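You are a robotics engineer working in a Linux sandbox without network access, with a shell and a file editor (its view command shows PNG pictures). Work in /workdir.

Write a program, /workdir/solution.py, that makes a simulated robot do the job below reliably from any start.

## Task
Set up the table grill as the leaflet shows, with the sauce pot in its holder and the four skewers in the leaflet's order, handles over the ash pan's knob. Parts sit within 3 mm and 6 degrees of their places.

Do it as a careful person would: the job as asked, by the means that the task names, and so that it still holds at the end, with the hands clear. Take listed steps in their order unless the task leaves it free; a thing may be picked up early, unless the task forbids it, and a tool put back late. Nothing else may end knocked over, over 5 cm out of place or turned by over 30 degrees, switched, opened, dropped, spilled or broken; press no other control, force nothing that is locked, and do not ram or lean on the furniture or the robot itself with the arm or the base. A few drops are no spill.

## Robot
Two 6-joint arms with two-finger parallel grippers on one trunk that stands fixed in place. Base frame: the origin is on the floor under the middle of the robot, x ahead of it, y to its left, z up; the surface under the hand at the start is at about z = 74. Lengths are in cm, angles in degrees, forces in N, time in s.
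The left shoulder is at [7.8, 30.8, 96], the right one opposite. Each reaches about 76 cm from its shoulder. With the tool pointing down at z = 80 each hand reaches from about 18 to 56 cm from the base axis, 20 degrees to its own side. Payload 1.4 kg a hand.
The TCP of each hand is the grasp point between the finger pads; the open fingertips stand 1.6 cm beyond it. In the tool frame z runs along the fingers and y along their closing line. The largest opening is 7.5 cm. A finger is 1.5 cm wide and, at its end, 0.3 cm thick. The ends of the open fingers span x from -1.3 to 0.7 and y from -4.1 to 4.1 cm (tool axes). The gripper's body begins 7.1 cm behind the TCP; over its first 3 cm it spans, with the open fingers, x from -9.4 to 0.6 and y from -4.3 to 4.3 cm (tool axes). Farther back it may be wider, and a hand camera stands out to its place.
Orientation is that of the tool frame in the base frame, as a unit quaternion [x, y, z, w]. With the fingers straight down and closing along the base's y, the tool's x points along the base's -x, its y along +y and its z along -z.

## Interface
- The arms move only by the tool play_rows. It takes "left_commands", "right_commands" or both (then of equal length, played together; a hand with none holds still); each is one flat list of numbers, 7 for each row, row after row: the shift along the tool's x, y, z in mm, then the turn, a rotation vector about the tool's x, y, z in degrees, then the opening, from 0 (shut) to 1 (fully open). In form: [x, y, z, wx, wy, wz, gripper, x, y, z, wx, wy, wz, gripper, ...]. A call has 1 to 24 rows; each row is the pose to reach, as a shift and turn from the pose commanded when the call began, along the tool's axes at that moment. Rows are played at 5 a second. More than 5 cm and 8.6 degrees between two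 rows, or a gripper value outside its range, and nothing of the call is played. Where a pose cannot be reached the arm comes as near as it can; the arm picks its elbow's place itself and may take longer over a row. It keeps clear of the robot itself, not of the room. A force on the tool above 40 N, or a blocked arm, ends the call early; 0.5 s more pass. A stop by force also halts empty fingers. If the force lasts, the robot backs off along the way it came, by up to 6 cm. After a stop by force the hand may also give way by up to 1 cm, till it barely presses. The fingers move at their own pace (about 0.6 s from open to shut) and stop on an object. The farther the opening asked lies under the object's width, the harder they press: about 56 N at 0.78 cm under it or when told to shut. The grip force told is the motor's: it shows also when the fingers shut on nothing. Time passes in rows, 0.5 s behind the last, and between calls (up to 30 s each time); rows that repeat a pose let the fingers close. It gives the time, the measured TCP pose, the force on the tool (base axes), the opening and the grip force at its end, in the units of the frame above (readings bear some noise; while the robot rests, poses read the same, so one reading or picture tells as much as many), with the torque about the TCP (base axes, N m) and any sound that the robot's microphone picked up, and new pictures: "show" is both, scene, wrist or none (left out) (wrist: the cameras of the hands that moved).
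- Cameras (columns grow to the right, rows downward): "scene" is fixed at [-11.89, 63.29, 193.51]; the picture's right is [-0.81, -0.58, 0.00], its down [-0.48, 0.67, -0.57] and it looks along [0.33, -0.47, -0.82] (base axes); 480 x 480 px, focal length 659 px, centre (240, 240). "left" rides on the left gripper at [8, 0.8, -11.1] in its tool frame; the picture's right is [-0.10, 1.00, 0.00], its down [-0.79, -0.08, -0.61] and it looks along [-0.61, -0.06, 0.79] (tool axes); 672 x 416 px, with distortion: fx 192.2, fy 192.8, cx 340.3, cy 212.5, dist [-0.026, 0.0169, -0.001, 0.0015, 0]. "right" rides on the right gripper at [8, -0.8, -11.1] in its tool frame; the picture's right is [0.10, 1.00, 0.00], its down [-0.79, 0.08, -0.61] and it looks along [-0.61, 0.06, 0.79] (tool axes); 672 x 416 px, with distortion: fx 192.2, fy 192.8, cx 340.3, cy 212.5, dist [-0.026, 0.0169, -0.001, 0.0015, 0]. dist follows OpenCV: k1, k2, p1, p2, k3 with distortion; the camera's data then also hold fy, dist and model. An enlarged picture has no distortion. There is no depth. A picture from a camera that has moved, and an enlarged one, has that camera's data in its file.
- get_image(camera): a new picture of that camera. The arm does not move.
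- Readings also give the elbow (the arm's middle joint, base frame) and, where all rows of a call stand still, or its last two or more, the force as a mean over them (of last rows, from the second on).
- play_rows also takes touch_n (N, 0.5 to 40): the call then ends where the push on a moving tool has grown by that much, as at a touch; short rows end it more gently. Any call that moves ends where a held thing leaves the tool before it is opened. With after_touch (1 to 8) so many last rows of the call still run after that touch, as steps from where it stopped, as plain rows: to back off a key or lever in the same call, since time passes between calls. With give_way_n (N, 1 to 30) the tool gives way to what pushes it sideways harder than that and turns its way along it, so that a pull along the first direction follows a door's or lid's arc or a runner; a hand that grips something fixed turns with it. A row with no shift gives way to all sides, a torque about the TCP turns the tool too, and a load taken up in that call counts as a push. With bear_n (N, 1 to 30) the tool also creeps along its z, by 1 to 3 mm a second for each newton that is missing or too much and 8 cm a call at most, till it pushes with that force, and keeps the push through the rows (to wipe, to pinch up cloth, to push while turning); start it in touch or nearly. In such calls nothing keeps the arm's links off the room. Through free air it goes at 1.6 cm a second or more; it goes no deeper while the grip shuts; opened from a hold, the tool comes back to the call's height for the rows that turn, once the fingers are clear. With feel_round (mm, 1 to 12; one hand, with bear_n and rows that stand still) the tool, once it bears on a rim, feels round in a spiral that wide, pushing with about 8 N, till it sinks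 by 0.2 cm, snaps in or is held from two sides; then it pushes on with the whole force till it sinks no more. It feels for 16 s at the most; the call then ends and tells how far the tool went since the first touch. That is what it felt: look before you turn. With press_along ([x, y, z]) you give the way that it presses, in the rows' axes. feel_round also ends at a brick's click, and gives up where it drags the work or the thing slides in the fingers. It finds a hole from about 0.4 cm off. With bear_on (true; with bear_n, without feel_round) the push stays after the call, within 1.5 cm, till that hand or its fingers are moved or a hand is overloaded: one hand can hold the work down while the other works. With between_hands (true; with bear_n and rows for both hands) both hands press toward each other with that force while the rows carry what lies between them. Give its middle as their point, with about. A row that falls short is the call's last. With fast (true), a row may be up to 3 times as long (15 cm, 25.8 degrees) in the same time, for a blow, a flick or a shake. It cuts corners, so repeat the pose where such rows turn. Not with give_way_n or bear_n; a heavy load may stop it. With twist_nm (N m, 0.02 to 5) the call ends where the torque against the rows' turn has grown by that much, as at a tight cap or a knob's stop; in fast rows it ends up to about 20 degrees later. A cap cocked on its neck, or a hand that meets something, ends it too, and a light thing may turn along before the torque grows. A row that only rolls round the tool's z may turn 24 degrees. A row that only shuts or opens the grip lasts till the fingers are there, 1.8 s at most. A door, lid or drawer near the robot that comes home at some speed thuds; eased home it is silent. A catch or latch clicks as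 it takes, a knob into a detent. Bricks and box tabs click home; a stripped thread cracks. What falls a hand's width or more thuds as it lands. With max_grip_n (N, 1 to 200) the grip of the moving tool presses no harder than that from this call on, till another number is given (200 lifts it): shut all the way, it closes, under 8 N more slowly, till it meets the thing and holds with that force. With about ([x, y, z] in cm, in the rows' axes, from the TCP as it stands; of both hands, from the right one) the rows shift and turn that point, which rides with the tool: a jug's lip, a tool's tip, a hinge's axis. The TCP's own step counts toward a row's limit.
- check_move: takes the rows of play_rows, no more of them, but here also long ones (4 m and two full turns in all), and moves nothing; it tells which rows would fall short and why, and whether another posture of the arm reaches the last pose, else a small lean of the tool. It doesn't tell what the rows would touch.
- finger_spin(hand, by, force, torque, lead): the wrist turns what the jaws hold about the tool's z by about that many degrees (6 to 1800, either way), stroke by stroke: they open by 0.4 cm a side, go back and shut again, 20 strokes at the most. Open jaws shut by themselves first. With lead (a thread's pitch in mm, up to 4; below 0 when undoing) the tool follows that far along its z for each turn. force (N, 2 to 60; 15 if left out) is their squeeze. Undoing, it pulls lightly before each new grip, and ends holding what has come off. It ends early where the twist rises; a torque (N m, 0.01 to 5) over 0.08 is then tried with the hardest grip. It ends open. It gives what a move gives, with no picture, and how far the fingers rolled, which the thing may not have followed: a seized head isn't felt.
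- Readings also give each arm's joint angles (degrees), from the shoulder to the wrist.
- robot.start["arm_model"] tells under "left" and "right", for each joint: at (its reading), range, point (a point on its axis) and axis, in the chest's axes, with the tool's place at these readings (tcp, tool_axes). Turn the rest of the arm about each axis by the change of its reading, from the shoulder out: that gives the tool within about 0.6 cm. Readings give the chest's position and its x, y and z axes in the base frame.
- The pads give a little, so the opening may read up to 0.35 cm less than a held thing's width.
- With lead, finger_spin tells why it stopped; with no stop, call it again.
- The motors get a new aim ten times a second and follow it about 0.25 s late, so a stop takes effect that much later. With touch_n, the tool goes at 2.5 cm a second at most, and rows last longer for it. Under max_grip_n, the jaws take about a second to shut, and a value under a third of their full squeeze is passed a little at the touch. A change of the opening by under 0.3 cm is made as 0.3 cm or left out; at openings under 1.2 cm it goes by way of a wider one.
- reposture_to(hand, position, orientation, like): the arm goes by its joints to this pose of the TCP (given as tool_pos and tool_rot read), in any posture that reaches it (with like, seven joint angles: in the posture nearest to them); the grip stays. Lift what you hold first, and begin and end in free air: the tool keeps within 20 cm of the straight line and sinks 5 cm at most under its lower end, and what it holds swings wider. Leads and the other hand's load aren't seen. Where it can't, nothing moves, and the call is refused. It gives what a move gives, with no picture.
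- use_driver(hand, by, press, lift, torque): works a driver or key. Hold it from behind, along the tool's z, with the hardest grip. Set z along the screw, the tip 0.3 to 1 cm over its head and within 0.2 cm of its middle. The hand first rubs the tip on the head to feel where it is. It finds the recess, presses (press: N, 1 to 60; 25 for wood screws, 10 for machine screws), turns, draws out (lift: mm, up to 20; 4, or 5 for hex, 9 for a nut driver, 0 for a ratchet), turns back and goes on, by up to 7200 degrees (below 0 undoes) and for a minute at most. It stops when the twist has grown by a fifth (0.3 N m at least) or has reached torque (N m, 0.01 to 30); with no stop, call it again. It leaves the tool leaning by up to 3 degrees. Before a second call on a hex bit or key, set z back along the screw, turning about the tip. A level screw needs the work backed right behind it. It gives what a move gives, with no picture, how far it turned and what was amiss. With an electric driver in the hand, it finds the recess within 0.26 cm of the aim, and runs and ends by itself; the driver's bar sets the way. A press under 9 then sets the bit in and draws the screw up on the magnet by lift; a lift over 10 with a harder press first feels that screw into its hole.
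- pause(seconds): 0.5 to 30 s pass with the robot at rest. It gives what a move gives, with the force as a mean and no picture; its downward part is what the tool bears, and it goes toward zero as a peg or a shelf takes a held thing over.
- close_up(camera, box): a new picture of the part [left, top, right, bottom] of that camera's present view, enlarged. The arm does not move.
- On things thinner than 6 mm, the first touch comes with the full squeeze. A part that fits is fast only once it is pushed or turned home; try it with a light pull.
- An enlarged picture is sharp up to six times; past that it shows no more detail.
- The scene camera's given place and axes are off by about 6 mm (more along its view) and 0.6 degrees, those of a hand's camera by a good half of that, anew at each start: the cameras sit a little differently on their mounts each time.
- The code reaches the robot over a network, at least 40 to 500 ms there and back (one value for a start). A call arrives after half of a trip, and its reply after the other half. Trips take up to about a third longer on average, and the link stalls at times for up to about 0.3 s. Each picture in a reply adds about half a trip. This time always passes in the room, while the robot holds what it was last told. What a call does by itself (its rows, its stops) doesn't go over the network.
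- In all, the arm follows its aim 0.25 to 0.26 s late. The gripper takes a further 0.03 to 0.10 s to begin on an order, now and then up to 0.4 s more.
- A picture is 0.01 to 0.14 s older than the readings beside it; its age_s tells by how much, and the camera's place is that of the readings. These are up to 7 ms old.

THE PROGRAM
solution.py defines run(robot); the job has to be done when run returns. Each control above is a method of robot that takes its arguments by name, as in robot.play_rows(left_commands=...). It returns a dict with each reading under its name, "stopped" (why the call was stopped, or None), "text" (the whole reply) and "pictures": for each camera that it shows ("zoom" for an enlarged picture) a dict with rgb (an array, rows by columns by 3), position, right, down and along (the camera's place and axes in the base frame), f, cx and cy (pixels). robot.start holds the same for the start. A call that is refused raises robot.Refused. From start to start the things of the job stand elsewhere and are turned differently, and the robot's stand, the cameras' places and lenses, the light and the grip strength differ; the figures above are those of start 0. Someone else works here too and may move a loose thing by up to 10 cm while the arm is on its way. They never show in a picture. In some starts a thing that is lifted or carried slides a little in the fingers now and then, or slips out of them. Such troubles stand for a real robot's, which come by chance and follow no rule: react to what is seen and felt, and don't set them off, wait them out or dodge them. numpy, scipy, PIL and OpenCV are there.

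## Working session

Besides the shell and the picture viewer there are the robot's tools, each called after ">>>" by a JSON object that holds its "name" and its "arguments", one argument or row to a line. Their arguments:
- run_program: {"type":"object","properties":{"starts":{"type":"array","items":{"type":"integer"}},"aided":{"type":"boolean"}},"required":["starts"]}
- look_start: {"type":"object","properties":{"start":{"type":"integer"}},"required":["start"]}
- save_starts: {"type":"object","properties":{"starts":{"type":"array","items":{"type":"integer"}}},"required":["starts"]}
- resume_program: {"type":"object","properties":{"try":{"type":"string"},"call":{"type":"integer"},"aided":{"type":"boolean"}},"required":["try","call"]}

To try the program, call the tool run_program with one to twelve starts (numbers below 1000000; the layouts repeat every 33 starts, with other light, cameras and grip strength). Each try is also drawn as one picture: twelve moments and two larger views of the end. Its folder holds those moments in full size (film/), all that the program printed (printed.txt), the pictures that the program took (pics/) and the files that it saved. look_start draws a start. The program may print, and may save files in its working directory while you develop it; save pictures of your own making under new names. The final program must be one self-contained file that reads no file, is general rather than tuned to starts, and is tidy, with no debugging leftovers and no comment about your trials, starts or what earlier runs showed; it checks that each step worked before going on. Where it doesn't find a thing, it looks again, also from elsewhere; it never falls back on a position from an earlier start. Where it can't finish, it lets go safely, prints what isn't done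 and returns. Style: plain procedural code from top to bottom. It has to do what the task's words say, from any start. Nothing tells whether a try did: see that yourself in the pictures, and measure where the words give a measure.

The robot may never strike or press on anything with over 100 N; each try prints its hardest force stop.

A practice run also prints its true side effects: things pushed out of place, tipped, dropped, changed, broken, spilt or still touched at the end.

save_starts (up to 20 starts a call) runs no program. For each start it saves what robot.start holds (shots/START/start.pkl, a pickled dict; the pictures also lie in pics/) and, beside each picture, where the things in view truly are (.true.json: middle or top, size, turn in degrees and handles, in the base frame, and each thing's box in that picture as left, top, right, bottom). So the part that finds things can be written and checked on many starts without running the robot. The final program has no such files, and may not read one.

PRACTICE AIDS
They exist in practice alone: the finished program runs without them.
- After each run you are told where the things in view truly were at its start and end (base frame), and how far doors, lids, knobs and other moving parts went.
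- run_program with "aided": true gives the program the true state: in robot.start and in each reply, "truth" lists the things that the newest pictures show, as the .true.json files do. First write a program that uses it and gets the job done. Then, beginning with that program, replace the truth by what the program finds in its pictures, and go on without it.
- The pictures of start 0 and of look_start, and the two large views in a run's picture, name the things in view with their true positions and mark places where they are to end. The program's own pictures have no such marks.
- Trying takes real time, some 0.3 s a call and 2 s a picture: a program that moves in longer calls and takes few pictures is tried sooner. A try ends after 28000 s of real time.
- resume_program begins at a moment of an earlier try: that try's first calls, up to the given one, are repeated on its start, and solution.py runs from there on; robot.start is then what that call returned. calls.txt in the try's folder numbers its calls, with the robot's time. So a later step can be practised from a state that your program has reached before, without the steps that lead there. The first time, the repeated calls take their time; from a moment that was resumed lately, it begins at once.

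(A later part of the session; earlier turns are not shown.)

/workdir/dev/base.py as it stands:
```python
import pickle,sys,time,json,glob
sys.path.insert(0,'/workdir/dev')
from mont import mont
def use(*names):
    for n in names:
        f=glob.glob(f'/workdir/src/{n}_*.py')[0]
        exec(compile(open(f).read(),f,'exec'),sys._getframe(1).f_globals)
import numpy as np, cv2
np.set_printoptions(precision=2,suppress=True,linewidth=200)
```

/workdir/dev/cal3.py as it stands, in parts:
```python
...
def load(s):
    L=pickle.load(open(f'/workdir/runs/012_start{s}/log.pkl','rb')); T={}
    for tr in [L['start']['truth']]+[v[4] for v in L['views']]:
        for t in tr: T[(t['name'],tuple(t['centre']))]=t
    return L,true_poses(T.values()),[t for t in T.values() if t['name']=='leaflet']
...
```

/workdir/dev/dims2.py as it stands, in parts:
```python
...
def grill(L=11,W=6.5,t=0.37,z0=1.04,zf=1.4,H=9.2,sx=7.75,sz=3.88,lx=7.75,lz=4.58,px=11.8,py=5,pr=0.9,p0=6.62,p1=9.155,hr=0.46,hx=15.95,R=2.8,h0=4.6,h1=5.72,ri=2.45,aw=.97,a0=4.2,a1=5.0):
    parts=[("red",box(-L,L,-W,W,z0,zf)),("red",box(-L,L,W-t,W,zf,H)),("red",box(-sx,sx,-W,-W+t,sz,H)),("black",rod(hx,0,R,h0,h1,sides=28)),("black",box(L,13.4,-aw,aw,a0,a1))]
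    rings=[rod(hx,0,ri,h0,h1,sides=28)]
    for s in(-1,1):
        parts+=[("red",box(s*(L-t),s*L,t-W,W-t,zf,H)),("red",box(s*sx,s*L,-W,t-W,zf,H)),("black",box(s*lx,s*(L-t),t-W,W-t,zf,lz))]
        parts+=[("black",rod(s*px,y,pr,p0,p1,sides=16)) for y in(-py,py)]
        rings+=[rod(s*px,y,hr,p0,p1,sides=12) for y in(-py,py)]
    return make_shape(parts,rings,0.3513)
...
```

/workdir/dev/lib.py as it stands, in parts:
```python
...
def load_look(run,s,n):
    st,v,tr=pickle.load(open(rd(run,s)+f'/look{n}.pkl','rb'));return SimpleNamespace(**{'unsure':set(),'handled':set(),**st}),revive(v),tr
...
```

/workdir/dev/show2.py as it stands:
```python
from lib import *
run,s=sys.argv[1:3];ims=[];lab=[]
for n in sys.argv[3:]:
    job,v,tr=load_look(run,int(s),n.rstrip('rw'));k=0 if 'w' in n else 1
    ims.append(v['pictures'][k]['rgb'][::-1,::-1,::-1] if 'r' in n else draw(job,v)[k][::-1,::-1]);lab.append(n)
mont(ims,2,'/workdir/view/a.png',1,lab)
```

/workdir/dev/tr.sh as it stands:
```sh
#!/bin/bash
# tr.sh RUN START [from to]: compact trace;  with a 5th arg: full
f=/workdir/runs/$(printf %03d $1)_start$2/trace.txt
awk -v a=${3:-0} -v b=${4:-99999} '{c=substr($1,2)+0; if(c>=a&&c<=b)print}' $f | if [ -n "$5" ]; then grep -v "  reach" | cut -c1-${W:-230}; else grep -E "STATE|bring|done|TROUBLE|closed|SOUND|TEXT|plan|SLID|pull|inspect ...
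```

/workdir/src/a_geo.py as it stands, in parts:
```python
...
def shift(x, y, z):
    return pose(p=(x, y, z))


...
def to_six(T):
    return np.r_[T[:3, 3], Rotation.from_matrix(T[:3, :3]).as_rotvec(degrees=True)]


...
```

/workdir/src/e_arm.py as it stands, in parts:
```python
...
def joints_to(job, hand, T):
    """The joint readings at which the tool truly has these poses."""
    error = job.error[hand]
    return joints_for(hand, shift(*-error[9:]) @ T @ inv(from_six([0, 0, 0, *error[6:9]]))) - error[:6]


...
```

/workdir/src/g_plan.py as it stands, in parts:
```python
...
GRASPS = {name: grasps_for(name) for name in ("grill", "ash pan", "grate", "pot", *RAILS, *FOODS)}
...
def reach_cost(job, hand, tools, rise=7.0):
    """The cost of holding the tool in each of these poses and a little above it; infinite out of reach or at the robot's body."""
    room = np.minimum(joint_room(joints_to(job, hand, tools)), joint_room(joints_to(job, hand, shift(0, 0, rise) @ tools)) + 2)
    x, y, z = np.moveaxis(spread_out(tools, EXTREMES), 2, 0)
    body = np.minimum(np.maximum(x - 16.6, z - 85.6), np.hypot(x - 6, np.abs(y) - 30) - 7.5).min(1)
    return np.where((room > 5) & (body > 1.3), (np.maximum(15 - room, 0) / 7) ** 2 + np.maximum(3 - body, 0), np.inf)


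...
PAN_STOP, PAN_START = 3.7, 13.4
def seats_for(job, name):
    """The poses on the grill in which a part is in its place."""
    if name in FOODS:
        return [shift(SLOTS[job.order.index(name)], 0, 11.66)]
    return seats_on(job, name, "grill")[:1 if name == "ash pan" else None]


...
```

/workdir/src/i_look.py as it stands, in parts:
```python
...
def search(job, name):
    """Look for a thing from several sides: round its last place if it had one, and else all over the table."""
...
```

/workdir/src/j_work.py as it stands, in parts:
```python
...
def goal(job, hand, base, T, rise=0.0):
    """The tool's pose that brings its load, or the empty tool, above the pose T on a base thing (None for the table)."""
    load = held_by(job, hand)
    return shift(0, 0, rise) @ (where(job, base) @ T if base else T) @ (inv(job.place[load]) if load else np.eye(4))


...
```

```bash
cd /workdir/dev; python3 - <<'EOF'
import pickle,glob
last=None
for n in range(1,140):
    try: st,v,tr=pickle.load(open(f'/workdir/runs/023_start14/look{n}.pkl','rb'))
    except: break
    o=[(t['name'][:6],t['centre'],t['yaw'],t['tilt']) for t in tr if 'stand' in t['name'] or 'table grill' in t['name'] ]
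    if o!=last and st['reply']['t']>300: print(n,st['reply']['t'],o)
    last=o
EOF
W=190 ./tr.sh 23 14 453 560 f | grep -v -e register -e STATE| sed 's/  */ /g'
```

```text
20 309.3 [('table ', [51.5, -11.7, 78.6], -64.0, 0), ('rail s', [53.4, 35.9, 75.0], -94.0, 0)]
21 322.4 [('table ', [47.8, -12.4, 78.6], -73.0, 0), ('rail s', [53.4, 35.9, 75.0], -94.0, 0)]
29 414.7 [('table ', [47.8, -12.4, 78.6], -73.0, 0)]
36 488.7 [('table ', [47.8, -12.4, 78.6], -73.0, 0), ('rail s', [53.4, 35.9, 75.0], -94.0, 0)]
69 1226.1 [('table ', [40.4, -16.1, 78.9], -68.0, 11)]
70 1337.0 [('table ', [41.1, -16.2, 78.6], -67.0, 0), ('rail s', [56.3, 28.4, 77.4], 100.0, 90)]
73 1371.0 [('table ', [41.1, -16.2, 78.6], -67.0, 0)]
93 1536.3 [('table ', [41.1, -16.2, 78.6], -67.0, 0), ('rail s', [56.3, 28.4, 77.4], 100.0, 90)]
103 1634.7 [('table ', [41.1, -16.2, 78.6], -67.0, 0)]
[453 1183 1054] locate grate share 0.85 colour 0.70 length 5784 [69.35 14.1 74. ] 82
[453 1183 1054] locate grate share 0.64 colour 0.59 length 5843 [68.89 10.51 74. ] 82
[453 1183 1054] locate grate share 0.72 colour 0.68 length 5812 [69.16 12.38 74. ] 83
[453 1183 1054] bring grate 4.32 left 17 True
[458 1195 1061] look 66 l corr 0.37 0.3 *grate 0.84/15329 
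[461 1200 1064] look 67 l corr 0.17 0.2 *grate 0.85/13996 
[461 1200 1064] home grate None 3.60 [0.35 0.49]
[464 1205 1068] look 68 l corr 0.10 0.1 *grate 0.84/12642 
[464 1205 1068] home grate None 0 [0.13 0.01]
[465 1207 1070] closed grate 3.96 [ 0.09 -0.03 -0.07 0.04 0.16 0.03]
[472 1226 1091] look 69 l corr 0.85 1.1 *grill 0.14/2103 ash p 0.15/2436 *grate 0.22/12380 leafl 0.47/549 
[472 1226 1092] locate grill share 0.34 colour 0.40 length 3822 [47.62 -3.26 74. ] -52
[472 1226 1092] locate grill share 0.23 colour 0.39 length 1832 [52.78 -0.32 74. ] 91
[472 1226 1092] locate grill share 0.45 colour 0.57 length 1650 [58.67 -3.56 73.99] 28
[472 1226 1092] TROUBLE the grill is not seen where it was
[483 1260 1123] locate grill share 0.30 colour 0.21 length 4999 [51.65 -8.54 74. ] -67
[483 1260 1123] locate grill share 0.31 colour 0.27 length 4191 [51.78 -8.57 74. ] 113
[483 1260 1123] locate grill share 0.17 colour 0.20 length 4974 [ 57.38 -15.86 74. ] 175
[488 1270 1133] locate grill share 0.15 colour 0.21 length 7571 [43.31 -9.44 74. ] -41
[488 1270 1133] locate grill share 0.20 colour 0.12 length 4056 [39.12 0.12 74. ] 81
[488 1270 1133] locate grill share 0.17 colour 0.17 length 8130 [ 42.82 -11.97 74. ] 142
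[493 1280 1143] locate grill share 0.66 colour 0.39 length 10444 [ 39.97 -13.88 74. ] -68
[493 1280 1143] locate grill share 0.29 colour 0.20 length 5354 [51.17 -8.5 74. ] -67
[493 1280 1144] locate grill share 0.25 colour 0.22 length 4506 [51.45 -8.72 74. ] 114
[493 1280 1144] bring grate 8.53 left 17 False
[497 1297 1161] TEXT ['stopped in row 22 (left hand): the held thing left the tool; the commanded pose is now the measured one']
[497 1303 1161] TROUBLE the left arm was stopped: stopped in row 22 (left hand): the held thing left the tool; the commanded pose is now the measured one
[505 1320 1173] locate grate share 0.26 colour 0.35 length 3530 [ 39.38 -12.52 78.76] -65
[505 1320 1173] locate grate share 0.26 colour 0.35 length 3529 [ 39.38 -12.52 78.76] 115
[505 1320 1174] locate grate share 0.68 colour 0.84 length 8522 [42.91 11.22 73.99] 48
[505 1320 1174] locate grate share 0.58 colour 0.86 length 8765 [40.51 8.63 73.99] 48
[505 1320 1174] locate grate share 0.52 colour 0.86 length 8890 [39.3 7.32 73.99] 48
[505 1320 1174] bring grate 1.00 left 4 True
[510 1337 1183] look 70 l corr 0.73 1.3 rail 0.04/380 *grate 0.59/14722 first 0.16/366 
[513 1343 1186] look 71 l corr 0.08 0.3 rail 0.02/479 *grate 0.59/15859 first 0.05/326 
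[513 1343 1186] home grate None 3.60 [0.08 0.11]
[516 1348 1190] look 72 l corr 0.10 0.4 rail 0.13/804 *grate 0.56/16343 first 0.11/358 
[516 1348 1190] locate rail stand share 0.35 colour 0.66 length 789 [55.8 30.4 74. ] 7
[516 1348 1190] locate rail stand share 0.36 colour 0.66 length 265 [62.08 30.53 74. ] 43
[516 1348 1190] locate rail stand share 0.16 colour 0.77 length 273 [67.54 35.13 74. ] 41
[516 1348 1190] home grate None 0 [0.12 0.13]
[517 1351 1192] closed grate 0.80 [ 0.1 -0.1 0.06 0.29 -0.28 -0.02]
[524 1371 1211] look 73 l corr 0.21 1.7 *grill 0.63/2820 skewe 0.46/210 *grate 0.61/15882 | grate true [ -1.98 -11.34 11.5 ] err [0.12 0.08 0.01] yaw 0.3 tilt 3 est 5.6
[530 1388 1224] SLID grate [0.69 0.69 0.83 0.83] [ 1.46 0.02 -0.99 0.01 -2.22 0.06]
[530 1388 1225] look 74 l corr 0.16 0.3 *grill 0.64/1065 skewe 0.17/220 *grate 0.83/15643 peppe 0.46/292 | grate true [-0.26 -0.12 11.7 ] err [-1.53 0.04 -0.04] yaw -0.1 tilt 2 est 1.8
[530 1388 1225] home grill grate 5.60 [1.81 0.39]
[533 1393 1230] look 75 l corr 0.12 0.2 *grill 0.65/608 skewe 0.24/245 *grate 0.82/15655 | grate true [ 1.75 0.01 11.7 ] err [-1.66 0.02 0.07] yaw -0.2 tilt 0 est 0.1
[533 1393 1230] home grill grate 5.60 [0.12 0.02]
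[536 1399 1236] look 76 l corr 0.08 0.1 *grill 0.70/3801 skewe 0.35/251 *grate 0.82/15527 peppe 0.46/289 | grate true [ 2.1 0.08 10.5 ] err [-1.5 0.03 0.06] yaw -0.1 tilt 2 est 1.2
[536 1399 1236] home grill grate 3.60 [0.63 0.98]
[539 1404 1242] look 77 l corr 0.04 0.1 *grill 0.73/1154 skewe 0.29/253 *grate 0.83/15638 | grate true [ 1.62 -0.04 11.4 ] err [-1.6 0.02 0.09] yaw -1.1 tilt 0 est 0.2
[539 1404 1242] home grill grate 5.60 [0.05 0.31]
[543 1414 1251] look 78 l corr 0.08 0.1 *grill 0.71/3815 skewe 0.35/243 *grate 0.82/15433 | grate true [ 2.1 0.08 10.5 ] err [-1.47 -0.02 -0.04] yaw -1.1 tilt 2 est 1.8
[543 1414 1251] home grill grate 3.60 [0.65 0.97]
[546 1419 1257] look 79 l corr 0.06 0.2 *grill 0.62/1194 skewe 0.28/239 *grate 0.83/15621 peppe 0.47/281 | grate true [ 1.43 0.03 11.4 ] err [-1.47 -0.01 0.03] yaw -0.8 tilt 0 est 0.3
[546 1419 1257] home grill grate 5.60 [0.08 0.39]
[549 1425 1263] look 80 l corr 0.06 0.2 *grill 0.73/3594 skewe 0.38/236 *grate 0.81/15377 | grate true [ 2.1 0.08 10.4 ] err [-1.55 0.08 0.02] yaw -0.2 tilt 3 est 2.0
[549 1425 1263] home grill grate 3.60 [0.6 0.95]
[554 1437 1273] look 81 l corr 0.11 0.2 *grill 0.55/929 skewe 0.34/226 *grate 0.83/15625 | grate true [ 1.66 0.05 11.8 ] err [-1.68 0.05 0.07] yaw -1.2 tilt 1 est 0.2
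[554 1437 1273] home grill grate 5.60 [0.13 0.13]
[557 1443 1279] look 82 l corr 0.13 0.2 *grill 0.63/3575 skewe 0.38/232 *grate 0.81/15337 peppe 0.50/283 | grate true [ 2.2 0.04 10.5 ] err [-1.59 0.07 0.12] yaw -1.4 tilt 2 est 1.3
[557 1443 1279] home grill grate 3.60 [0.66 1.06]
[557 1443 1279] TROUBLE the grate does not go into its place
[559 1450 1285] bring grate 2.50 left 4 True
```

```bash
cd /workdir/dev; python3 show2.py 23 14 68w 69w 73 74; sed -n 465,472p ../runs/023_start14/calls.txt; ls ../runs/023_start14/film
```

```text
465 1207.2 s play_rows
466 1212.7 s play_rows
467 1214.1 s play_rows
468 1219.7 s play_rows
469 1222.5 s play_rows
470 1226.1 s play_rows
471 1226.2 s get_image
472 1226.4 s close_up
00_0s.png
01_43s.png
02_119s.png
03_177s.png
04_256s.png
05_411s.png
06_574s.png
07_892s.png
08_1045s.png
09_1226s.png
10_1514s.png
11_1757s.png
```

View /workdir/view/a.png

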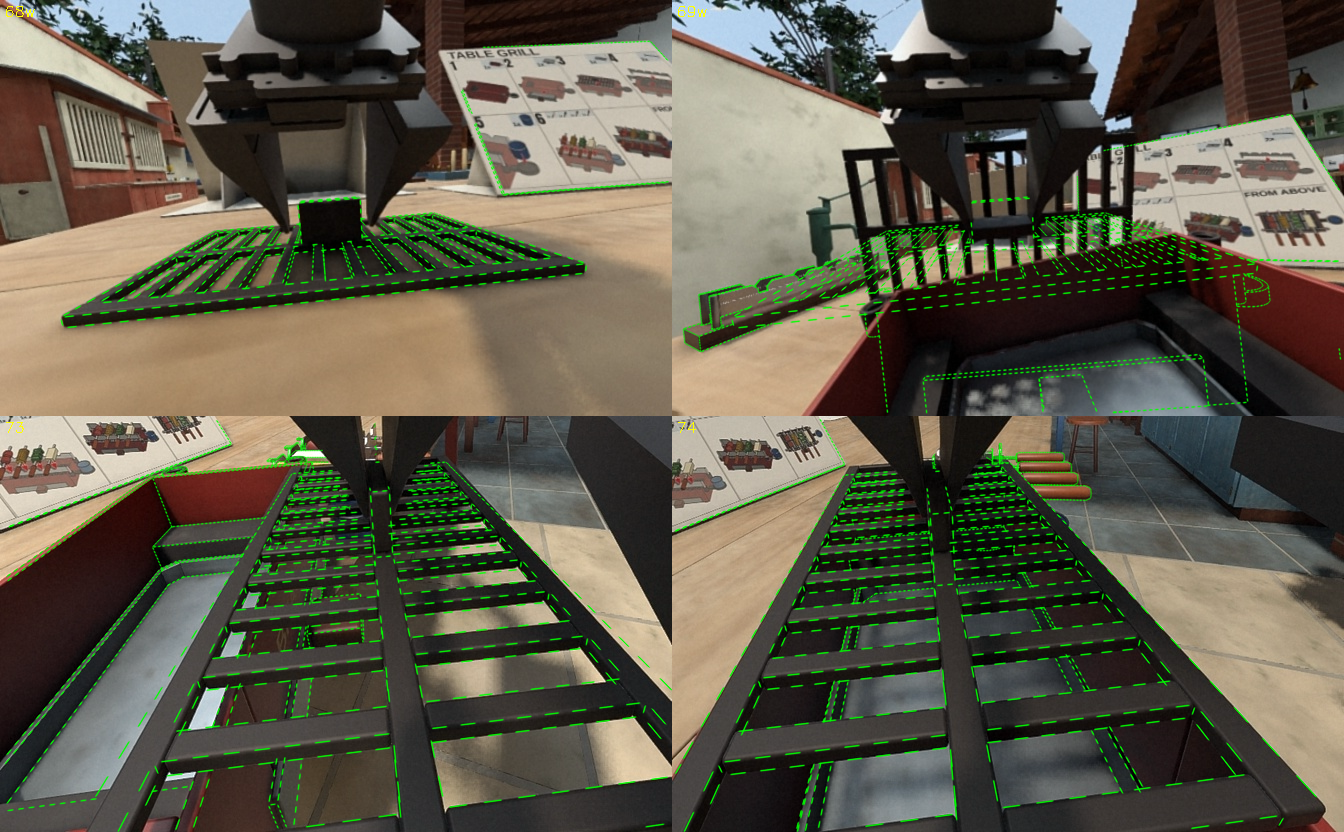

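```bash
cd /workdir/dev; ./tr.sh 23 12 | grep -v STATE | cut -c1-130; echo; ./tr.sh 23 28 | grep -v STATE| cut -c1-130
```

```text
[25 58 137] plan 17 [ 47.5   -1.45  74.     0.     0.   -51.58] [('pot', 'left')]
[41 134 193] closed pot 4.75 [-0.18 -0.02 -0.17  0.09 -0.39  0.26]
[73 220 280] closed grill 0.40 [-0.1   0.09 -0.14 -0.03 -0.1   0.19]
[115 339 432] done ash pan None
[115 339 433] plan 1 [ 46.76  -0.7   74.     0.     0.   -47.22] []
[115 339 433] bring ash pan 2.12 left 2 True
[130 382 463] closed ash pan 3.55 [ 0.06 -0.03 -0.09 -0.16 -0.17 -0.05]
[141 413 507]   SLID ash pan [0.47 0.6  0.52 0.52] [-0.33  0.03  0.94 -0.41 -7.81  0.22]
[144 420 517]   SLID ash pan [0.53 0.71 0.53 0.54] [ 0.44 -0.02 -0.11 -0.27 -7.23 -0.4 ]
[147 426 528]   SLID ash pan [0.63 0.71 0.71 0.56] [ 0.08 -0.02 -0.05 -0.26 -4.39 -0.19]
[177 485 612] TROUBLE the ash pan does not go into its slot
[178 491 618] bring ash pan 3.74 left 2 True
[221 575 741] TROUBLE the ash pan does not go into its slot
[238 624 791] plan 1 [ 47.36  -0.17  74.     0.     0.   -52.28] []
[238 624 792] bring ash pan 0.35 right 6 True
[254 673 823] closed ash pan 3.55 [-0.07  0.02 -0.    0.21 -0.61 -0.09]
[284 745 887] done ash pan [ 0.09 -3.43 -0.    0.31]
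[300 793 912] done ash pan [-0.04 -0.01  0.    0.04]
[300 793 912] bring grate 1.00 left 10 True
[316 836 935] closed grate 0.77 [-0.15 -0.11 -0.04 -0.03 -0.33 -0.09]
[342 904 989] done grate [-0.03 -0.   -0.05  2.6 ]
[342 904 989] bring first rail 0.80 left 15 True
[354 931 1005] closed first rail 0.29 [ 0.05  0.05  0.08  0.05  0.08 -0.1 ]
[385 1009 1088] done first rail [-0.04 -0.22  0.03  3.8 ]
[385 1009 1089] bring second rail 1.17 left 16 True
[400 1048 1111] closed second rail 0.29 [-0.07  0.06  0.15  0.08  0.14 -0.34]
[423 1100 1168] done second rail [-0.09  0.04 -0.02  0.59]
[423 1100 1168] bring pot 1.00 right 18 True
[443 1156 1198] closed pot 4.79 [ 0.02 -0.05  0.06 -0.08 -0.05  0.08]
[468 1215 1250] done pot [0.06 0.06 0.34 1.41]
[468 1215 1250] bring sausage 0.34 right 25 True
[480 1243 1267] closed sausage 1.49 [-0.07 -0.12  0.05  0.2  -0.43 -0.25]
[505 1303 1322] done sausage [-0.11 -0.01 -0.02  0.76]
[505 1303 1322] bring maize 8.03 right 4 False
[528 1360 1357] closed maize 1.49 [-0.1   0.23  0.23 -0.45 -0.1  -0.38]
[545 1405 1394] done maize None
[545 1405 1394] bring maize 0.34 right 25 True
[571 1474 1436] closed maize 1.48 [ 0.05 -0.36  0.37  0.78 -0.08 -0.14]
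[578 1495 1456]   SLID maize [0.72 0.8  0.79 0.59] [ 0.21  0.01 -0.51 -0.01  2.06 -0.02]
[598 1543 1507] done maize [0.11 0.47 0.33 1.01]
[598 1543 1507] bring maize 0.34 right 25 True
[615 1582 1533] closed maize 1.48 [ 0.17  0.05  0.12  0.13  0.32 -0.16]
[621 1596 1547]   SLID maize [0.63 0.71 0.71 0.48] [ 0.19  0.   -0.39 -0.    2.86 -0.  ]
[639 1637 1590] done maize [0.02 0.61 0.36 0.61]
[639 1637 1590] bring maize 0.34 right 25 True
[651 1664 1609] closed maize 1.49 [ 0.04  0.1   0.08 -0.02  0.13 -0.17]
[676 1723 1671] done maize [-0.09  0.37  0.35  1.05]
[676 1723 1671] bring maize 0.34 right 25 True
[687 1746 1688] closed maize 1.49 [-0.02 -0.07  0.17 -0.19 -0.1  -0.05]
[693 1760 1702]   SLID maize [0.64 0.71 0.29 0.46] [ 0.18  0.   -0.48  0.01  2.71  0.05]
[711 1801 1741] done maize [-0.09  0.55  0.34  0.86]
[711 1801 1741] bring maize 0.34 right 25 True
[727 1838 1766] closed maize 1.49 [ 0.01 -0.17 -0.    0.09  0.07  0.14]
[733 1852 1779]   SLID maize [0.64 0.71 0.71 0.46] [ 0.16  0.   -0.39  0.    2.71  0.  ]
[750 1889 1818] done maize [0.08 0.62 0.39 0.89]
[750 1889 1818] bring maize 0.34 right 25 True
[763 1920 1840] closed maize 1.49 [0.07 0.09 0.05 0.13 0.07 0.06]
[794 1995 1919] done maize [-0.02  0.34  0.33  1.1 ]
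[794 1995 1919] bring pepper 0.34 right 25 True
[808 2029 1941] closed pepper 1.48 [ 0.14  0.01 -0.05  0.1  -0.08  0.29]
[832 2086 1997] done pepper [ 0.07  0.16 -0.03  2.04]
[832 2086 1997] bring cheese 0.34 right 25 True
[845 2118 2018] closed cheese 1.49 [ 0.01 -0.04 -0.15  0.21  0.27  0.1 ]
[872 2182 2089] done cheese [0.05 0.26 0.15 0.53]
[872 2182 2089] bring cheese 0.34 right 25 True
[884 2210 2108] closed cheese 1.49 [-0.05  0.    0.16 -0.11 -0.17  0.01]
[911 2270 2167] done cheese [0.06 0.24 0.16 0.43]
[918 2295 2184] inspected [('ash pan', array([0.19, 0.02, 0.01, 0.25])), ('grate', array([0.04, 0.04, 0.08, 0.32])), ('first rail'
[918 2295 2184] bring sausage 0.02 left 22 True
[935 2338 2217] closed sausage 1.49 [ 0.13  0.1   0.07 -0.19  0.09  0.1 ]
[961 2401 2287] done sausage [0.03 0.09 0.18 0.48]
[966 2415 2297] inspected [('ash pan', array([0.18, 0.  , 0.01, 0.22])), ('grate', array([0.06, 0.02, 0.07, 0.25])), ('first rail'

[25 53 122] plan 7 [ 46.05   1.13  74.     0.     0.   -86.68] [('ash pan', 'left'), ('grate', 'left')]
[39 117 170] closed ash pan 3.55 [ 0.01  0.19 -0.19 -0.26  0.03 -0.12]
[69 184 239] closed grate 3.97 [-0.13  0.05 -0.03  0.08 -0.28 -0.03]
[75 199 260]   SLID grate [0.51 0.67 0.84 0.42] [ 0.07 -0.03 -0.04  0.54 -7.   -0.27]
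[101 263 321] closed grill 0.40 [-0.08 -0.08  0.2   0.01 -0.1   0.  ]
[118 305 369] done ash pan None
[118 305 371] plan 3 [ 47.04   1.43  74.    -0.    -0.   -92.83] []
[132 345 398] closed grill 0.38 [-0.2  -0.05  0.27 -0.   -0.11  0.14]
[147 379 432] done ash pan None
[147 379 434] plan 8 [  39.44    0.24   74.     -0.     -0.   -154.67] []
[166 430 472] closed grill 0.38 [ 0.07  0.11  0.18 -0.18  0.1  -0.05]
[190 492 553] done ash pan None
[190 492 555] plan 1 [  39.59    0.8    74.     -0.     -0.   -154.97] []
[190 492 555] bring ash pan 7.37 left 1 False
[205 535 587] closed ash pan 3.55 [-0.08 -0.04  0.04  0.02  0.72  0.44]
[212 552 606]   SLID ash pan [0.66 0.79 0.54 0.7 ] [ 0.01  0.02  0.65  0.04 -1.82  0.13]
[222 572 626] done ash pan None
[222 572 628] plan 1 [  39.62    1.1    74.     -0.     -0.   -153.49] []
[222 572 628] bring ash pan 0.00 left 6 True
[237 614 664] closed ash pan 3.55 [ 0.06  0.01  0.11 -0.24 -0.12  0.  ]
[240 621 674] TEXT ['stopped in row 8 (left hand): the held thing left the tool; the commanded pose is now the measured one']
[240 624 674] TROUBLE the left arm was stopped: stopped in row 8 (left hand): the held thing left the tool; the commanded pose is 
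[248 644 696] plan 1 [  39.61    1.01   74.     -0.     -0.   -154.37] []
[248 644 696] bring ash pan 1.98 left 7 True
[261 680 724] closed ash pan 3.55 [ 0.05  0.15  0.08 -0.24 -0.2   0.4 ]
[290 742 790] done ash pan [ 0.02 -3.7   0.    0.14]
[303 771 811] done ash pan [-0.1  -0.06  0.    0.17]
[303 771 811] bring grate 2.76 left 11 True
[319 811 838] closed grate 0.78 [-0.08  0.08  0.12 -0.25 -0.26  0.07]
[361 908 923] TROUBLE the grate does not go into its place
[363 916 928] bring grate 2.63 left 11 True
[394 983 980] done grate [-0.26 -0.    0.09  0.51]
[394 983 980] bring grate 0.05 left 7 True
[408 1012 997] closed grate 0.78 [ 0.13  0.01 -0.02 -0.39  0.03  0.21]
[453 1112 1097] TROUBLE the grate does not go into its place
[457 1126 1112] TEXT ['stopped in row 8 (left hand): the arm was blocked; the commanded pose is now the measured one']
[457 1128 1112] TROUBLE the left arm was stopped: stopped in row 8 (left hand): the arm was blocked; the commanded pose is now the
[488 1202 1169] done ash pan [-0.03 -0.01  0.    0.24]
[488 1202 1169] bring grate 0.34 left 8 True
[501 1228 1185] closed grate 0.78 [ 0.11 -0.08  0.1  -0.09  0.27  0.08]
[535 1304 1251] done grate [-0.18  0.06 -0.01  0.38]
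[535 1304 1251] bring first rail 0.40 left 20 True
[548 1333 1267] closed first rail 0.29 [ 0.13  0.    0.19 -0.07 -0.07 -0.12]
[578 1397 1335] done first rail [-0.09  0.14  0.09  2.22]
[578 1397 1335] bring second rail 1.17 left 22 True
[595 1434 1357] closed second rail 0.29 [ 0.06 -0.13 -0.02  0.1   0.11  0.22]
[602 1453 1377]   SLID second rail [0.66 0.76 0.66 0.43] [ 0.29 -0.01  0.13 -0.02 -0.78 -0.04]
[618 1484 1412] done second rail [-0.09  0.2   0.05  2.71]
[618 1484 1412] bring pot 0.00 right 36 True
[633 1527 1437] closed pot 4.66 [ 0.07 -0.09 -0.01 -0.06  0.52 -0.15]
[652 1569 1482] done pot [-0.03  0.05 -0.1   0.77]
[652 1569 1482] bring sausage 1.15 right 20 True
[675 1622 1524] closed sausage 1.47 [-0.36 -0.39  0.03 -0.07  0.45 -0.92]
[683 1647 1547]   SLID sausage [0.44 0.55 0.55 0.53] [ 0.32  0.01 -1.23 -0.01 -7.62  0.08]
[712 1714 1653]   SLID sausage [0.49 0.55 0.56 0.49] [-0.03  0.01  0.48 -0.    6.17  0.02]
[727 1740 1684] TROUBLE the sausage does not go into its place
[729 1748 1690] bring sausage 2.59 right 20 True
[766 1827 1786] done sausage [-0.07  0.01  0.12  1.67]
[766 1827 1786] bring maize 1.63 right 13 True
[785 1877 1818] TROUBLE the maize is not seen where it was
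[793 1897 1833] bring maize inf left 0 True
[793 1897 1834] plan 1 [  39.97    1.01   74.     -0.     -0.   -154.98] []
[793 1897 1834] TROUBLE the maize cannot be brought to its place
[793 1897 1835] bring maize inf left 0 True
[793 1897 1836] plan 1 [  39.97    1.01   74.     -0.     -0.   -154.98] []
[793 1897 1836] TROUBLE the maize cannot be brought to its place
```

```bash
cd /workdir/dev; cat > errs.py <<'EOF'
# errs.py RUN: estimate errors (held part against the grill) at the last looks before each release
import sys,re,glob,numpy as np
np.set_printoptions(precision=2,suppress=True)
for f in sorted(sum([glob.glob(f'/workdir/runs/{int(r):03d}_*/trace.txt') for r in sys.argv[1:]],[])):
    cur=None;E=[]
    for l in open(f):
        m=re.search(r'bring (.*) ([\d.]+|inf) (left|right) (\d+) (\w+)',l)
        if m: cur=m.groups();E=[]
        m=re.search(r'\*grill.*\| (?!grill)([a-z ]+) true \[(.*?)\] err \[(.*?)\] yaw (\S+) tilt (\d+) est (\S+)',l)
        if m and cur and m[1]==cur[0]: E.append((np.array(m[2].split(),float),np.array(m[3].split(),float),m[5],m[6]))
        if ('done' in l or 'TROUBLE' in l) and len(E)>2:
            print(f.split('/')[3][4:],cur[0][:6],cur[2][0],cur[3],'n',len(E),'err',E[-3][1],E[-2][1],'true',E[-2][0],'->',E[-1][0],'err',E[-1][1],'t',E[-1][2],E[-1][3],'T' if 'TROUBLE' in l else '');E=[]
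EOF
python3 errs.py 23 | sed 's/  */ /g;s/\[ /[/g;s/ \]/]/g;s/start//'; python3 - <<'EOF'
import json,glob
for s in range(33):
    T={t['name']:t for c in ['scene','left','right'] for t in json.load(open(f'/workdir/shots/{s}/pics/000_{c}.true.json'))['things']}
    for n,t in T.items():
        if n.endswith('skewer') and t['centre'][2]<77: print(s,n,t['tilt'],end='; ')
EOF
```

```text
0 ash pa l 6 n 5 err [-0.07 0.01 -0.05] [-0.02 -0.01 -0.07] true [0.2 -13.14 3.] -> [-0.08 -5.82 3.2] err [-0.02 0.05 -0.06] t 0 0.3 
0 grate l 17 n 7 err [-0.01 0.04 0.08] [-0.03 -0.07 0.04] true [-0.11 0.32 10.] -> [-0.04 0.05 6.3] err [0.04 -0.12 0.11] t 0 0.2 
0 grate l 1 n 10 err [0.13 0.06 0.1] [0.26 0.06 0.1] true [-0.17 0.01 9.6] -> [-0.4 0.03 6.7] err [0.49 -0.01 0.01] t 0 0.2 
0 first l 19 n 7 err [0.23 0. -0.06] [0.25 0.03 -0.05] true [-0.07 -5.01 10.4] -> [-0.01 -4.7 10.] err [0.17 -0.16 0.] t 7 2.5 
0 second l 11 n 5 err [0.3 0.05 0.11] [0.26 0.05 0.12] true [-0.14 5.07 10.1] -> [-0.04 5.25 10.] err [-0.09 -0.21 0.26] t 7 1.7 
0 grate r 14 n 6 err [0.08 0. 0.06] [0.04 -0.07 0.02] true [-0.07 0.19 6.5] -> [-0.04 0.05 6.4] err [0.07 -0.04 0.09] t 0 0.0 
0 pot r 8 n 3 err [-0.01 -0.05 -0.] [0.01 -0.05 0.03] true [15.91 0.08 9.] -> [16. 0.03 7.3] err [0.01 -0.04 -0.06] t 0 0.5 
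0 sausag r 19 n 4 err [0.07 -0.1 0.26] [0. -0.08 0.31] true [-7.32 -3.36 11.7] -> [-7.1 -3.38 11.6] err [0.03 -0.13 0.33] t 1 0.3 
12 ash pa l 2 n 14 err [0.01 -0.1 0.1] [-0. -0.06 0.05] true [-8.44 -14.25 1.4] -> [-8.5 -14.33 1.4] err [-0.05 -0.16 0.17] t 0 0.8 T
12 ash pa l 2 n 14 err [-0.02 -0.08 0.] [-0.02 -0.02 0.01] true [-7.44 -14.26 1.4] -> [-7.44 -14.26 1.4] err [-0.06 -0.14 0.08] t 0 1.1 T
12 ash pa r 6 n 5 err [-0.1 0.06 -0.17] [-0.15 0.02 -0.13] true [0.22 -12.89 3.4] -> [0.22 -5.75 3.4] err [-0.07 0.03 0.04] t 1 0.8 
12 grate l 10 n 4 err [-0.13 0.05 0.07] [0.04 -0.02 0.05] true [0.05 0.01 9.8] -> [-0.15 -0.09 6.3] err [0.04 0.08 0.04] t 0 0.6 
12 first l 15 n 6 err [-0.48 -0.02 0.18] [-0.46 -0.01 0.14] true [0.18 -4.97 10.1] -> [0.12 -5.05 10.] err [-0.16 -0.16 0.03] t 0 3.8 
12 second l 16 n 5 err [0.22 -0.03 -0.08] [0.19 0. -0.13] true [-0.02 5.07 10.7] -> [-0.16 5.05 10.] err [0.07 -0.01 -0.02] t 0 0.5 
12 pot r 18 n 4 err [-0.02 -0.26 0.3] [0.02 -0.26 0.29] true [16.15 0.27 8.8] -> [16.01 0.25 7.2] err [0.04 -0.28 0.32] t 1 0.2 
12 sausag r 25 n 4 err [0.04 0. 0.13] [-0.04 -0.01 0.11] true [-7.26 -3.38 12.3] -> [-7.24 -3.52 11.8] err [-0.06 0. 0.07] t 1 0.0 
12 maize r 25 n 4 err [0. -0.12 0.07] [-0. -0.11 0.02] true [-2.44 -3.63 12.1] -> [-2.34 -3.33 12.] err [0. -0.19 0.1] t 105 0.1 
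12 maize r 25 n 4 err [0.03 -0.21 0.09] [-0. -0.24 0.12] true [-2.5 -3.21 12.2] -> [-2.34 -3.33 12.] err [-0. -0.19 0.1] t 91 0.2 
12 maize r 25 n 4 err [-0.03 0.02 0.07] [-0.01 0.01 0.13] true [-2.32 -3.47 12.3] -> [-2.38 -3.55 12.] err [-0.04 0.04 0.02] t 90 0.3 
12 maize r 25 n 4 err [-0.03 -0.27 0.17] [0.02 -0.21 0.19] true [-2.34 -3.33 12.2] -> [-2.42 -3.27 12.] err [-0.01 -0.18 0.17] t 90 0.1 
12 maize r 25 n 4 err [0.04 -0.21 0.09] [0.01 -0.22 0.1] true [-2.5 -3.21 12.5] -> [-2.36 -3.19 12.] err [0.01 -0.23 0.17] t 90 0.4 
12 maize r 25 n 5 err [-0.03 0.07 0.04] [-0.02 0.1 0.01] true [-2.4 -3.41 12.2] -> [-2.24 -3.53 12.] err [-0.07 0.01 0.01] t 91 0.1 
12 pepper r 25 n 4 err [0.01 0.03 0.16] [-0.01 -0.03 0.1] true [2.42 -3.66 11.9] -> [2.46 -3.44 11.9] err [-0.01 -0.04 0.12] t 0 0.2 
12 cheese r 25 n 5 err [-0. -0.06 0.12] [0.03 0.01 0.08] true [7.24 -3.41 12.2] -> [7.24 -3.41 12.] err [0.01 0. 0.09] t 5 0.4 
12 cheese r 25 n 5 err [0.08 -0.05 0.11] [0.02 -0.07 0.12] true [7.26 -3.55 11.8] -> [7.08 -3.29 12.] err [0.05 -0.13 0.16] t 0 0.1 
12 sausag l 22 n 4 err [-0.07 0.08 0.1] [-0.03 0.05 0.04] true [-7.16 -3.58 12.2] -> [-7.32 -3.46 12.] err [-0. 0.07 0.] t 0 0.2 
14 ash pa l 2 n 6 err [0.06 -0.14 -0.03] [0. -0.03 0.04] true [0.18 -12.82 3.3] -> [-0.04 -5.64 3.4] err [0.11 -0.03 -0.04] t 1 0.5 
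14 grate l 4 n 10 err [-1.55 0.08 0.02] [-1.68 0.05 0.07] true [1.66 0.05 11.8] -> [2.2 0.04 10.5] err [-1.59 0.07 0.12] t 2 1.3 T
14 grate l 4 n 10 err [-1.77 0.09 0.13] [-1.56 0.08 0.07] true [1.71 -0.08 11.6] -> [2.1 0.08 10.5] err [-1.51 0.05 -0.05] t 2 1.9 T
14 grate l 10 n 5 err [0.17 0.12 -0.] [0.27 0.05 0.02] true [-0.17 -0.16 9.6] -> [-0.3 -0.21 6.3] err [0.34 0.09 0.05] t 0 0.3 
2 ash pa r 7 n 5 err [0.05 0.05 -0.04] [0.06 -0.02 -0.02] true [-0.14 -12.91 3.3] -> [-0.06 -5.98 3.3] err [-0.07 0.07 -0.04] t 1 0.5 
24 ash pa l 1 n 5 err [0.09 0.03 -0.26] [0.15 0.09 -0.25] true [-0.12 -13.1 3.5] -> [-0.01 -6.2 3.4] err [0.16 0.07 -0.31] t 3 1.0 
24 grate l 3 n 4 err [0.06 0.12 0.02] [0.03 0.07 0.04] true [-0.04 -0.1 9.9] -> [-0.04 -0.1 6.3] err [-0.05 0.09 0.05] t 0 0.0 
24 grate l 1 n 6 err [0.15 0.01 0.14] [0.1 -0.02 0.07] true [-0.01 0.21 6.3] -> [-0.09 0.03 6.4] err [0.18 -0. 0.1] t 0 0.2 
24 first l 19 n 6 err [0.07 0.05 0.13] [0.07 0.06 0.07] true [-0.18 -5.04 10.2] -> [-0.18 -5.04 10.] err [0.12 -0.05 0.03] t 0 1.6 
24 second l 20 n 5 err [-0.04 0.08 0.05] [-0.02 0.07 0.04] true [-0.08 4.91 10.4] -> [-0.09 5.14 10.] err [0.06 0.08 -0.02] t 3 1.9 
24 pot r 10 n 4 err [0.04 -0.04 0.09] [0.06 0.05 0.14] true [15.92 -0.14 8.7] -> [15.9 0.08 7.2] err [0.08 -0.05 0.14] t 1 0.2 
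24 sausag r 28 n 4 err [0.08 -0.14 0.05] [0.12 -0.12 0.03] true [-7.46 -3.25 12.4] -> [-7.27 -3.33 12.] err [0.1 -0.09 0.1] t 0 0.1 
24 sausag l 22 n 4 err [0.08 -0.14 0.18] [0.1 -0.15 0.14] true [-7.4 -3.38 11.9] -> [-7.27 -3.33 11.8] err [0.08 -0.14 0.25] t 0 0.1 
24 maize l 31 n 4 err [0.15 0.14 0.14] [0.12 0.09 0.13] true [-2.47 -3.53 12.1] -> [-2.5 -3.62 12.] err [0.08 0.13 0.08] t 2 0.3 
24 pepper r 25 n 4 err [0.09 -0.13 -0.05] [0.11 -0.15 0.04] true [2.22 -3.23 12.6] -> [2.27 -3.36 12.2] err [0.13 -0.16 -0.06] t 3 0.2 
24 cheese r 25 n 4 err [0.13 0.07 0.21] [0.13 0.1 0.25] true [7.03 -3.43 12.2] -> [7.08 -3.56 11.9] err [0.12 0.13 0.07] t 1 0.0 
24 cheese l 25 n 4 err [0.14 -0.04 0.15] [0.13 -0.05 0.14] true [7.03 -3.43 12.1] -> [7.03 -3.43 11.9] err [0.15 -0.03 0.08] t 0 0.1 
24 pepper l 22 n 4 err [0.1 -0.05 0.09] [0.12 0.05 0.1] true [2.37 -3.4 12.4] -> [2.33 -3.5 11.9] err [0.08 0.03 0.13] t 1 0.1 
28 ash pa l 7 n 5 err [0.06 -0.01 -0.04] [0.03 -0.05 -0.14] true [0.05 -13. 3.2] -> [-0.02 -5.84 3.2] err [0.03 -0.03 -0.08] t 1 0.4 
28 grate l 11 n 10 err [-0.4 -0.06 0.07] [-0.42 -0.11 0.1] true [0.32 0.11 11.8] -> [0.18 0.73 10.7] err [-0.34 -0.11 -0.] t 2 1.6 T
28 grate l 11 n 6 err [0.29 0.01 0.09] [0.2 -0.05 0.1] true [-0.3 -0.03 6.3] -> [-0.39 0.01 6.4] err [0.28 0.01 0.09] t 0 0.1 
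28 grate l 7 n 11 err [-0.81 -0.02 0.13] [-1.16 0.08 0.31] true [0.99 -0.11 11.4] -> [1.27 -0.46 10.8] err [-1.39 0.07 0.38] t 0 0.5 T
28 grate l 8 n 6 err [0.03 -0.07 0.03] [0.03 -0.04 0.] true [-0.17 0.01 6.3] -> [0.01 -0.07 6.3] err [-0.04 -0.03 0.06] t 0 0.2 
28 first l 20 n 7 err [-0.04 -0.04 0.12] [-0.05 -0.09 0.19] true [0.06 -4.99 10.] -> [-0.03 -4.95 10.] err [-0.06 0.09 0.09] t 0 2.2 
28 second l 22 n 5 err [-0.12 -0.05 0.02] [-0.14 -0. -0.02] true [0. 4.93 10.4] -> [-0.04 5.07 10.] err [-0.05 0.13 0.05] t 0 2.7 
28 pot r 36 n 3 err [0.05 -0.02 0.22] [0.06 -0.03 0.21] true [16.02 0.13 8.8] -> [16.15 -0.05 7.2] err [0.02 -0. 0.18] t 1 0.4 
28 sausag r 20 n 12 err [0.24 -0.23 0.24] [0.29 -0.2 0.21] true [-10.2 -3.66 16.2] -> [-9.97 -3.66 13.6] err [0.24 -0.16 0.23] t 13 7.2 T
28 sausag r 20 n 7 err [0.24 -0.19 0.08] [0.2 -0.17 0.1] true [-7.43 -3.46 12.2] -> [-7.47 -3.32 12.2] err [0.28 -0.15 0.06] t 7 0.5 
12 maize skewer 66; 13 maize skewer 1; 15 maize skewer 1; 17 maize skewer 1; 23 maize skewer 151; 28 maize skewer 1; 29 maize skewer 15; 
```

```bash
cd /workdir/dev; awk '{c=substr($1,2)+0; if(c>=130&&c<=150)print}' ../runs/023_start12/trace.txt | cut -c1-200| sed 's/  */ /g'; awk '{c=substr($1,2)+0; if(c>=675&&c<=700)print}' ../runs/023_start28/trace.txt | cut -c1-200| sed 's/  */ /g'; python3 - <<'EOF'
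import pickle
for s,ns in ((12,(26,27,28)),(28,(138,139,140))):
  for n in ns:
    st,v,tr=pickle.load(open(f'/workdir/runs/023_start{s}/look{n}.pkl','rb'));print(s,n,st['reply']['t'],v['hand'],v['joints'],st['reply'][v['hand']+'_force'],st['reply'][v['hand']+'_tool_pos'])
EOF
```

```text
[130 382 463] closed ash pan 3.55 [ 0.06 -0.03 -0.09 -0.16 -0.17 -0.05]
[137 404 493] register 3 0.64 [ 0.44 0.55 0.43 -0.22 0.28 1.84]
[137 404 493] look 21 l corr 0.54 1.4 *grill 0.71/2556 *ash p 0.70/7639 | ash pan true [ -2.89 -13.62 10.1 ] err [ 0.01 -0.02 0.07] yaw -0.5 tilt 7 est 7.3
[139 413 504] reach [4.26 4.2 ] [-1.34 -0.16 -0.04]
[141 413 507] SLID ash pan [0.47 0.6 0.52 0.52] [-0.33 0.03 0.94 -0.41 -7.81 0.22]
[141 413 507] register 0 0.85 [-1.12 -1.2 -0.4 1.48 -0.97 -2.1 ]
[141 413 507] look 22 l corr 0.77 0.9 *grill 0.78/2746 *ash p 0.61/6663 | ash pan true [ -1.89 -17.19 1.4 ] err [ 0.03 0.09 -0.33] yaw -1.1 tilt 0 est 1.1
[141 413 507] home grill ash pan 2.50 [2.75 4.38]
[142 420 514] reach [4.58 3.14] [-0.24 -1. 1.18]
[144 420 517] SLID ash pan [0.53 0.71 0.53 0.54] [ 0.44 -0.02 -0.11 -0.27 -7.23 -0.4 ]
[144 420 517] look 23 l corr 0.15 0.2 *grill 0.80/2507 *ash p 0.71/6847 | ash pan true [ -4.01 -15.84 1.4 ] err [-0.07 0.07 -0.09] yaw -0.6 tilt 0 est 0.4
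[144 420 517] home grill ash pan 0.40 [4.16 1.96]
[145 426 525] reach [6.13 2.67] [-0.88 -1.5 1.61]
[147 426 528] SLID ash pan [0.63 0.71 0.71 0.56] [ 0.08 -0.02 -0.05 -0.26 -4.39 -0.19]
[147 426 528] look 24 l corr 0.15 0.3 *grill 0.86/1395 *ash p 0.71/6086 | ash pan true [ -5.5 -14.34 1.4 ] err [-0.08 0.06 0.02] yaw -0.2 tilt 0 est 0.4
[147 426 528] home grill ash pan 0.40 [5.91 1.84]
[150 433 538] look 25 l corr 0.19 0.4 *grill 0.78/2066 *ash p 0.69/6070 | ash pan true [ -6.68 -14.58 1.4 ] err [-0.05 -0.13 0.06] yaw 0.5 tilt 0 est 0.9
[675 1622 1524] closed sausage 1.47 [-0.36 -0.39 0.03 -0.07 0.45 -0.92]
[683 1647 1547] SLID sausage [0.44 0.55 0.55 0.53] [ 0.32 0.01 -1.23 -0.01 -7.62 0.08]
[683 1647 1548] register 0 0.72 [-0.18 0.32 0.13 0.27 -0.17 -0.17]
[683 1647 1548] look 136 r corr 0.24 0.4 *grill 0.69/3420 *sausa 0.57/641 | sausage true [-7.61 -2.48 14.2 ] err [ 0.94 -0.45 1.98] yaw -3.1 tilt 6 est 12.0
[685 1654 1557] reach [0.77 0.33] [-0.46 -0.5 -0.25]
[686 1658 1562] reach [0.59 0.26] [-0.29 -0.36 -0.21]
[687 1662 1567] reach [0.58 0.21] [-0.22 -0.36 -0.17]
[689 1662 1569] look 137 r corr 0.07 0.3 *grill 0.75/3051 *sausa 0.54/653 | sausage true [-7.38 -3.14 12.3 ] err [ 0.65 -0.08 1.79] yaw -0.6 tilt 4 est 1.5
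[689 1662 1569] home grill sausage 2.60 [0.62 0.27]
[690 1666 1574] reach [0.46 0.43] [-0.3 -0.25 -0.38]
[691 1670 1579] reach [0.47 0.41] [-0.23 -0.19 -0.33]
[692 1673 1584] reach [0.45 0.41] [-0.42 -0.18 -0.36]
[694 1673 1586] look 138 r corr 0.12 0.1 *grill 0.76/3036 *sausa 0.52/651 | sausage true [-7.34 -3.28 12.2 ] err [ 0.59 -0.04 1.74] yaw -0.2 tilt 4 est 1.3
[694 1673 1586] home grill sausage 2.60 [0.51 0.35]
[695 1678 1591] reach [0.47 0.38] [-0.33 -0.31 -0.34]
[696 1681 1597] reach [0.44 0.37] [-0.16 -0.24 -0.34]
[697 1685 1602] reach [0.34 0.47] [-0.29 -0.19 -0.44]
[699 1685 1604] look 139 r corr 0.05 0.1 *grill 0.77/2968 *sausa 0.48/644 | sausage true [-7.38 -3.37 12.2 ] err [ 0.56 -0.08 1.6 ] yaw -0.0 tilt 4 est 1.0
[699 1685 1604] home grill sausage 2.60 [0.38 0.5 ]
[700 1690 1612] reach [0.28 1.49] [-0.21 -0.01 1.46]
12 26 437.9 left [59.5 77.3 31.3 86.5 87.8  4.6] [7.2, -7.4, 12.5] [26.62, -7.03, 77.64]
12 27 443.5 left [58.7 78.3 30.  88.1 87.5  3.3] [-0.9, -2.8, 12.9] [26.99, -6.44, 77.58]
12 28 450.2 left [59.6 77.8 31.2 87.9 88.   4.2] [5.1, -0.6, 13.2] [26.32, -6.5, 77.61]
28 138 1673.0 right [ 40.6  47.8  70.3  40.8  74.1 102.4] [-4.9, -3.6, -0.1] [42.02, 12.32, 87.14]
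28 139 1684.7 right [ 40.7  48.   70.3  40.3  74.2 102.3] [-5.5, -3.5, -1.5] [42.06, 12.47, 86.98]
28 140 1690.0 right [ 40.7  48.1  70.6  39.3  74.  102.7] [-6.3, -4.1, 3.5] [42.23, 12.57, 86.87]
```

```bash
cd /workdir/dev; cat > /tmp/t.py <<'EOF'
import sys;sys.path.insert(0,'/workdir/dev')
from lib import *
for n in range(16,24):
    job,v,tr=load_look(23,12,n)
    print(n,[(t['centre'],t['yaw']) for t in tr if 'table grill' in t['name']],to_six(job.place['grill'])[[0,1,5]],job.error['left'].round(1))
job,v,tr=load_look(23,12,21)
seat=seats_for(job,'ash pan')[0];before=shift(0,-PAN_START,0)@seat
for r in (10,2.5,0.4):
    T=goal(job,'left','grill',before,r);print(r,joints_to(job,'left',T),reach_cost(job,'left',T[None],0),T[:3,3])
print(to_six(job.place['ash pan']@GRASPS['ash pan'][2]['pose']), v['joints'])
EOF
python3 /tmp/t.py; python3 show2.py 23 28 135 136 137w 138
```

```text
16 [([48.5, -2.9, 78.6], -48.0)] [ -2.75  -6.26 -32.21] [-0.7  0.6 -0.9  0.1 -0.   0.2  1.2 -0.3  1.  -0.2 -0.2  0.5]
17 [([48.5, -2.9, 78.6], -48.0)] [ 46.76  -0.7  -47.22] [-0.7  0.6 -0.9  0.1 -0.   0.2  1.2 -0.3  1.  -0.2 -0.2  0.5]
18 [([48.5, -2.9, 78.6], -48.0)] [ 46.9   -0.67 -47.21] [-0.6  0.6 -0.6  0.1  0.5 -0.   1.8 -0.6  0.8 -0.4 -0.4  0.3]
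19 [([48.5, -2.9, 78.6], -48.0)] [ 46.91  -0.7  -47.18] [-0.7  0.5 -0.6  0.1  0.5  0.1  1.7 -0.5  0.8 -0.3 -0.4  0.3]
20 [([48.5, -2.9, 78.6], -48.0)] [ 46.94  -0.69 -47.12] [-0.7  0.5 -0.6  0.1  0.5  0.1  1.8 -0.4  0.8 -0.3 -0.4  0.3]
21 [([48.5, -2.9, 78.6], -48.0)] [ 47.25  -0.94 -48.26] [-0.7  0.9 -0.1  0.   0.8 -0.3  1.5 -0.4  1.1 -0.1 -0.6  0.3]
22 [([48.9, -2.1, 78.6], -53.0)] [ 47.38  -0.42 -51.37] [-0.7  0.8 -0.7  0.3  1.  -0.1  1.3 -0.5  0.8 -0.4 -1.2 -0.2]
23 [([48.9, -2.1, 78.6], -53.0)] [ 47.31  -0.37 -52.19] [-0.7  0.8 -0.8  0.4  1.  -0.1  1.3 -0.6  0.8 -0.4 -1.3 -0.1]
10 [60.79 69.55 18.31 84.46 91.8  12.96] [inf] [ 31.39 -15.31  87.81]
2.5 [60.79 76.21 21.   75.1  91.8  12.96] [inf] [ 31.39 -15.31  80.31]
0.4 [60.79 75.03 28.16 69.12 91.8  12.96] [inf] [ 31.39 -15.31  78.21]
[ 0.14  0.   -0.11 -0.29 -4.38 -0.22] [61.1 70.5 23.5 83.4 97.3 14.2]
```

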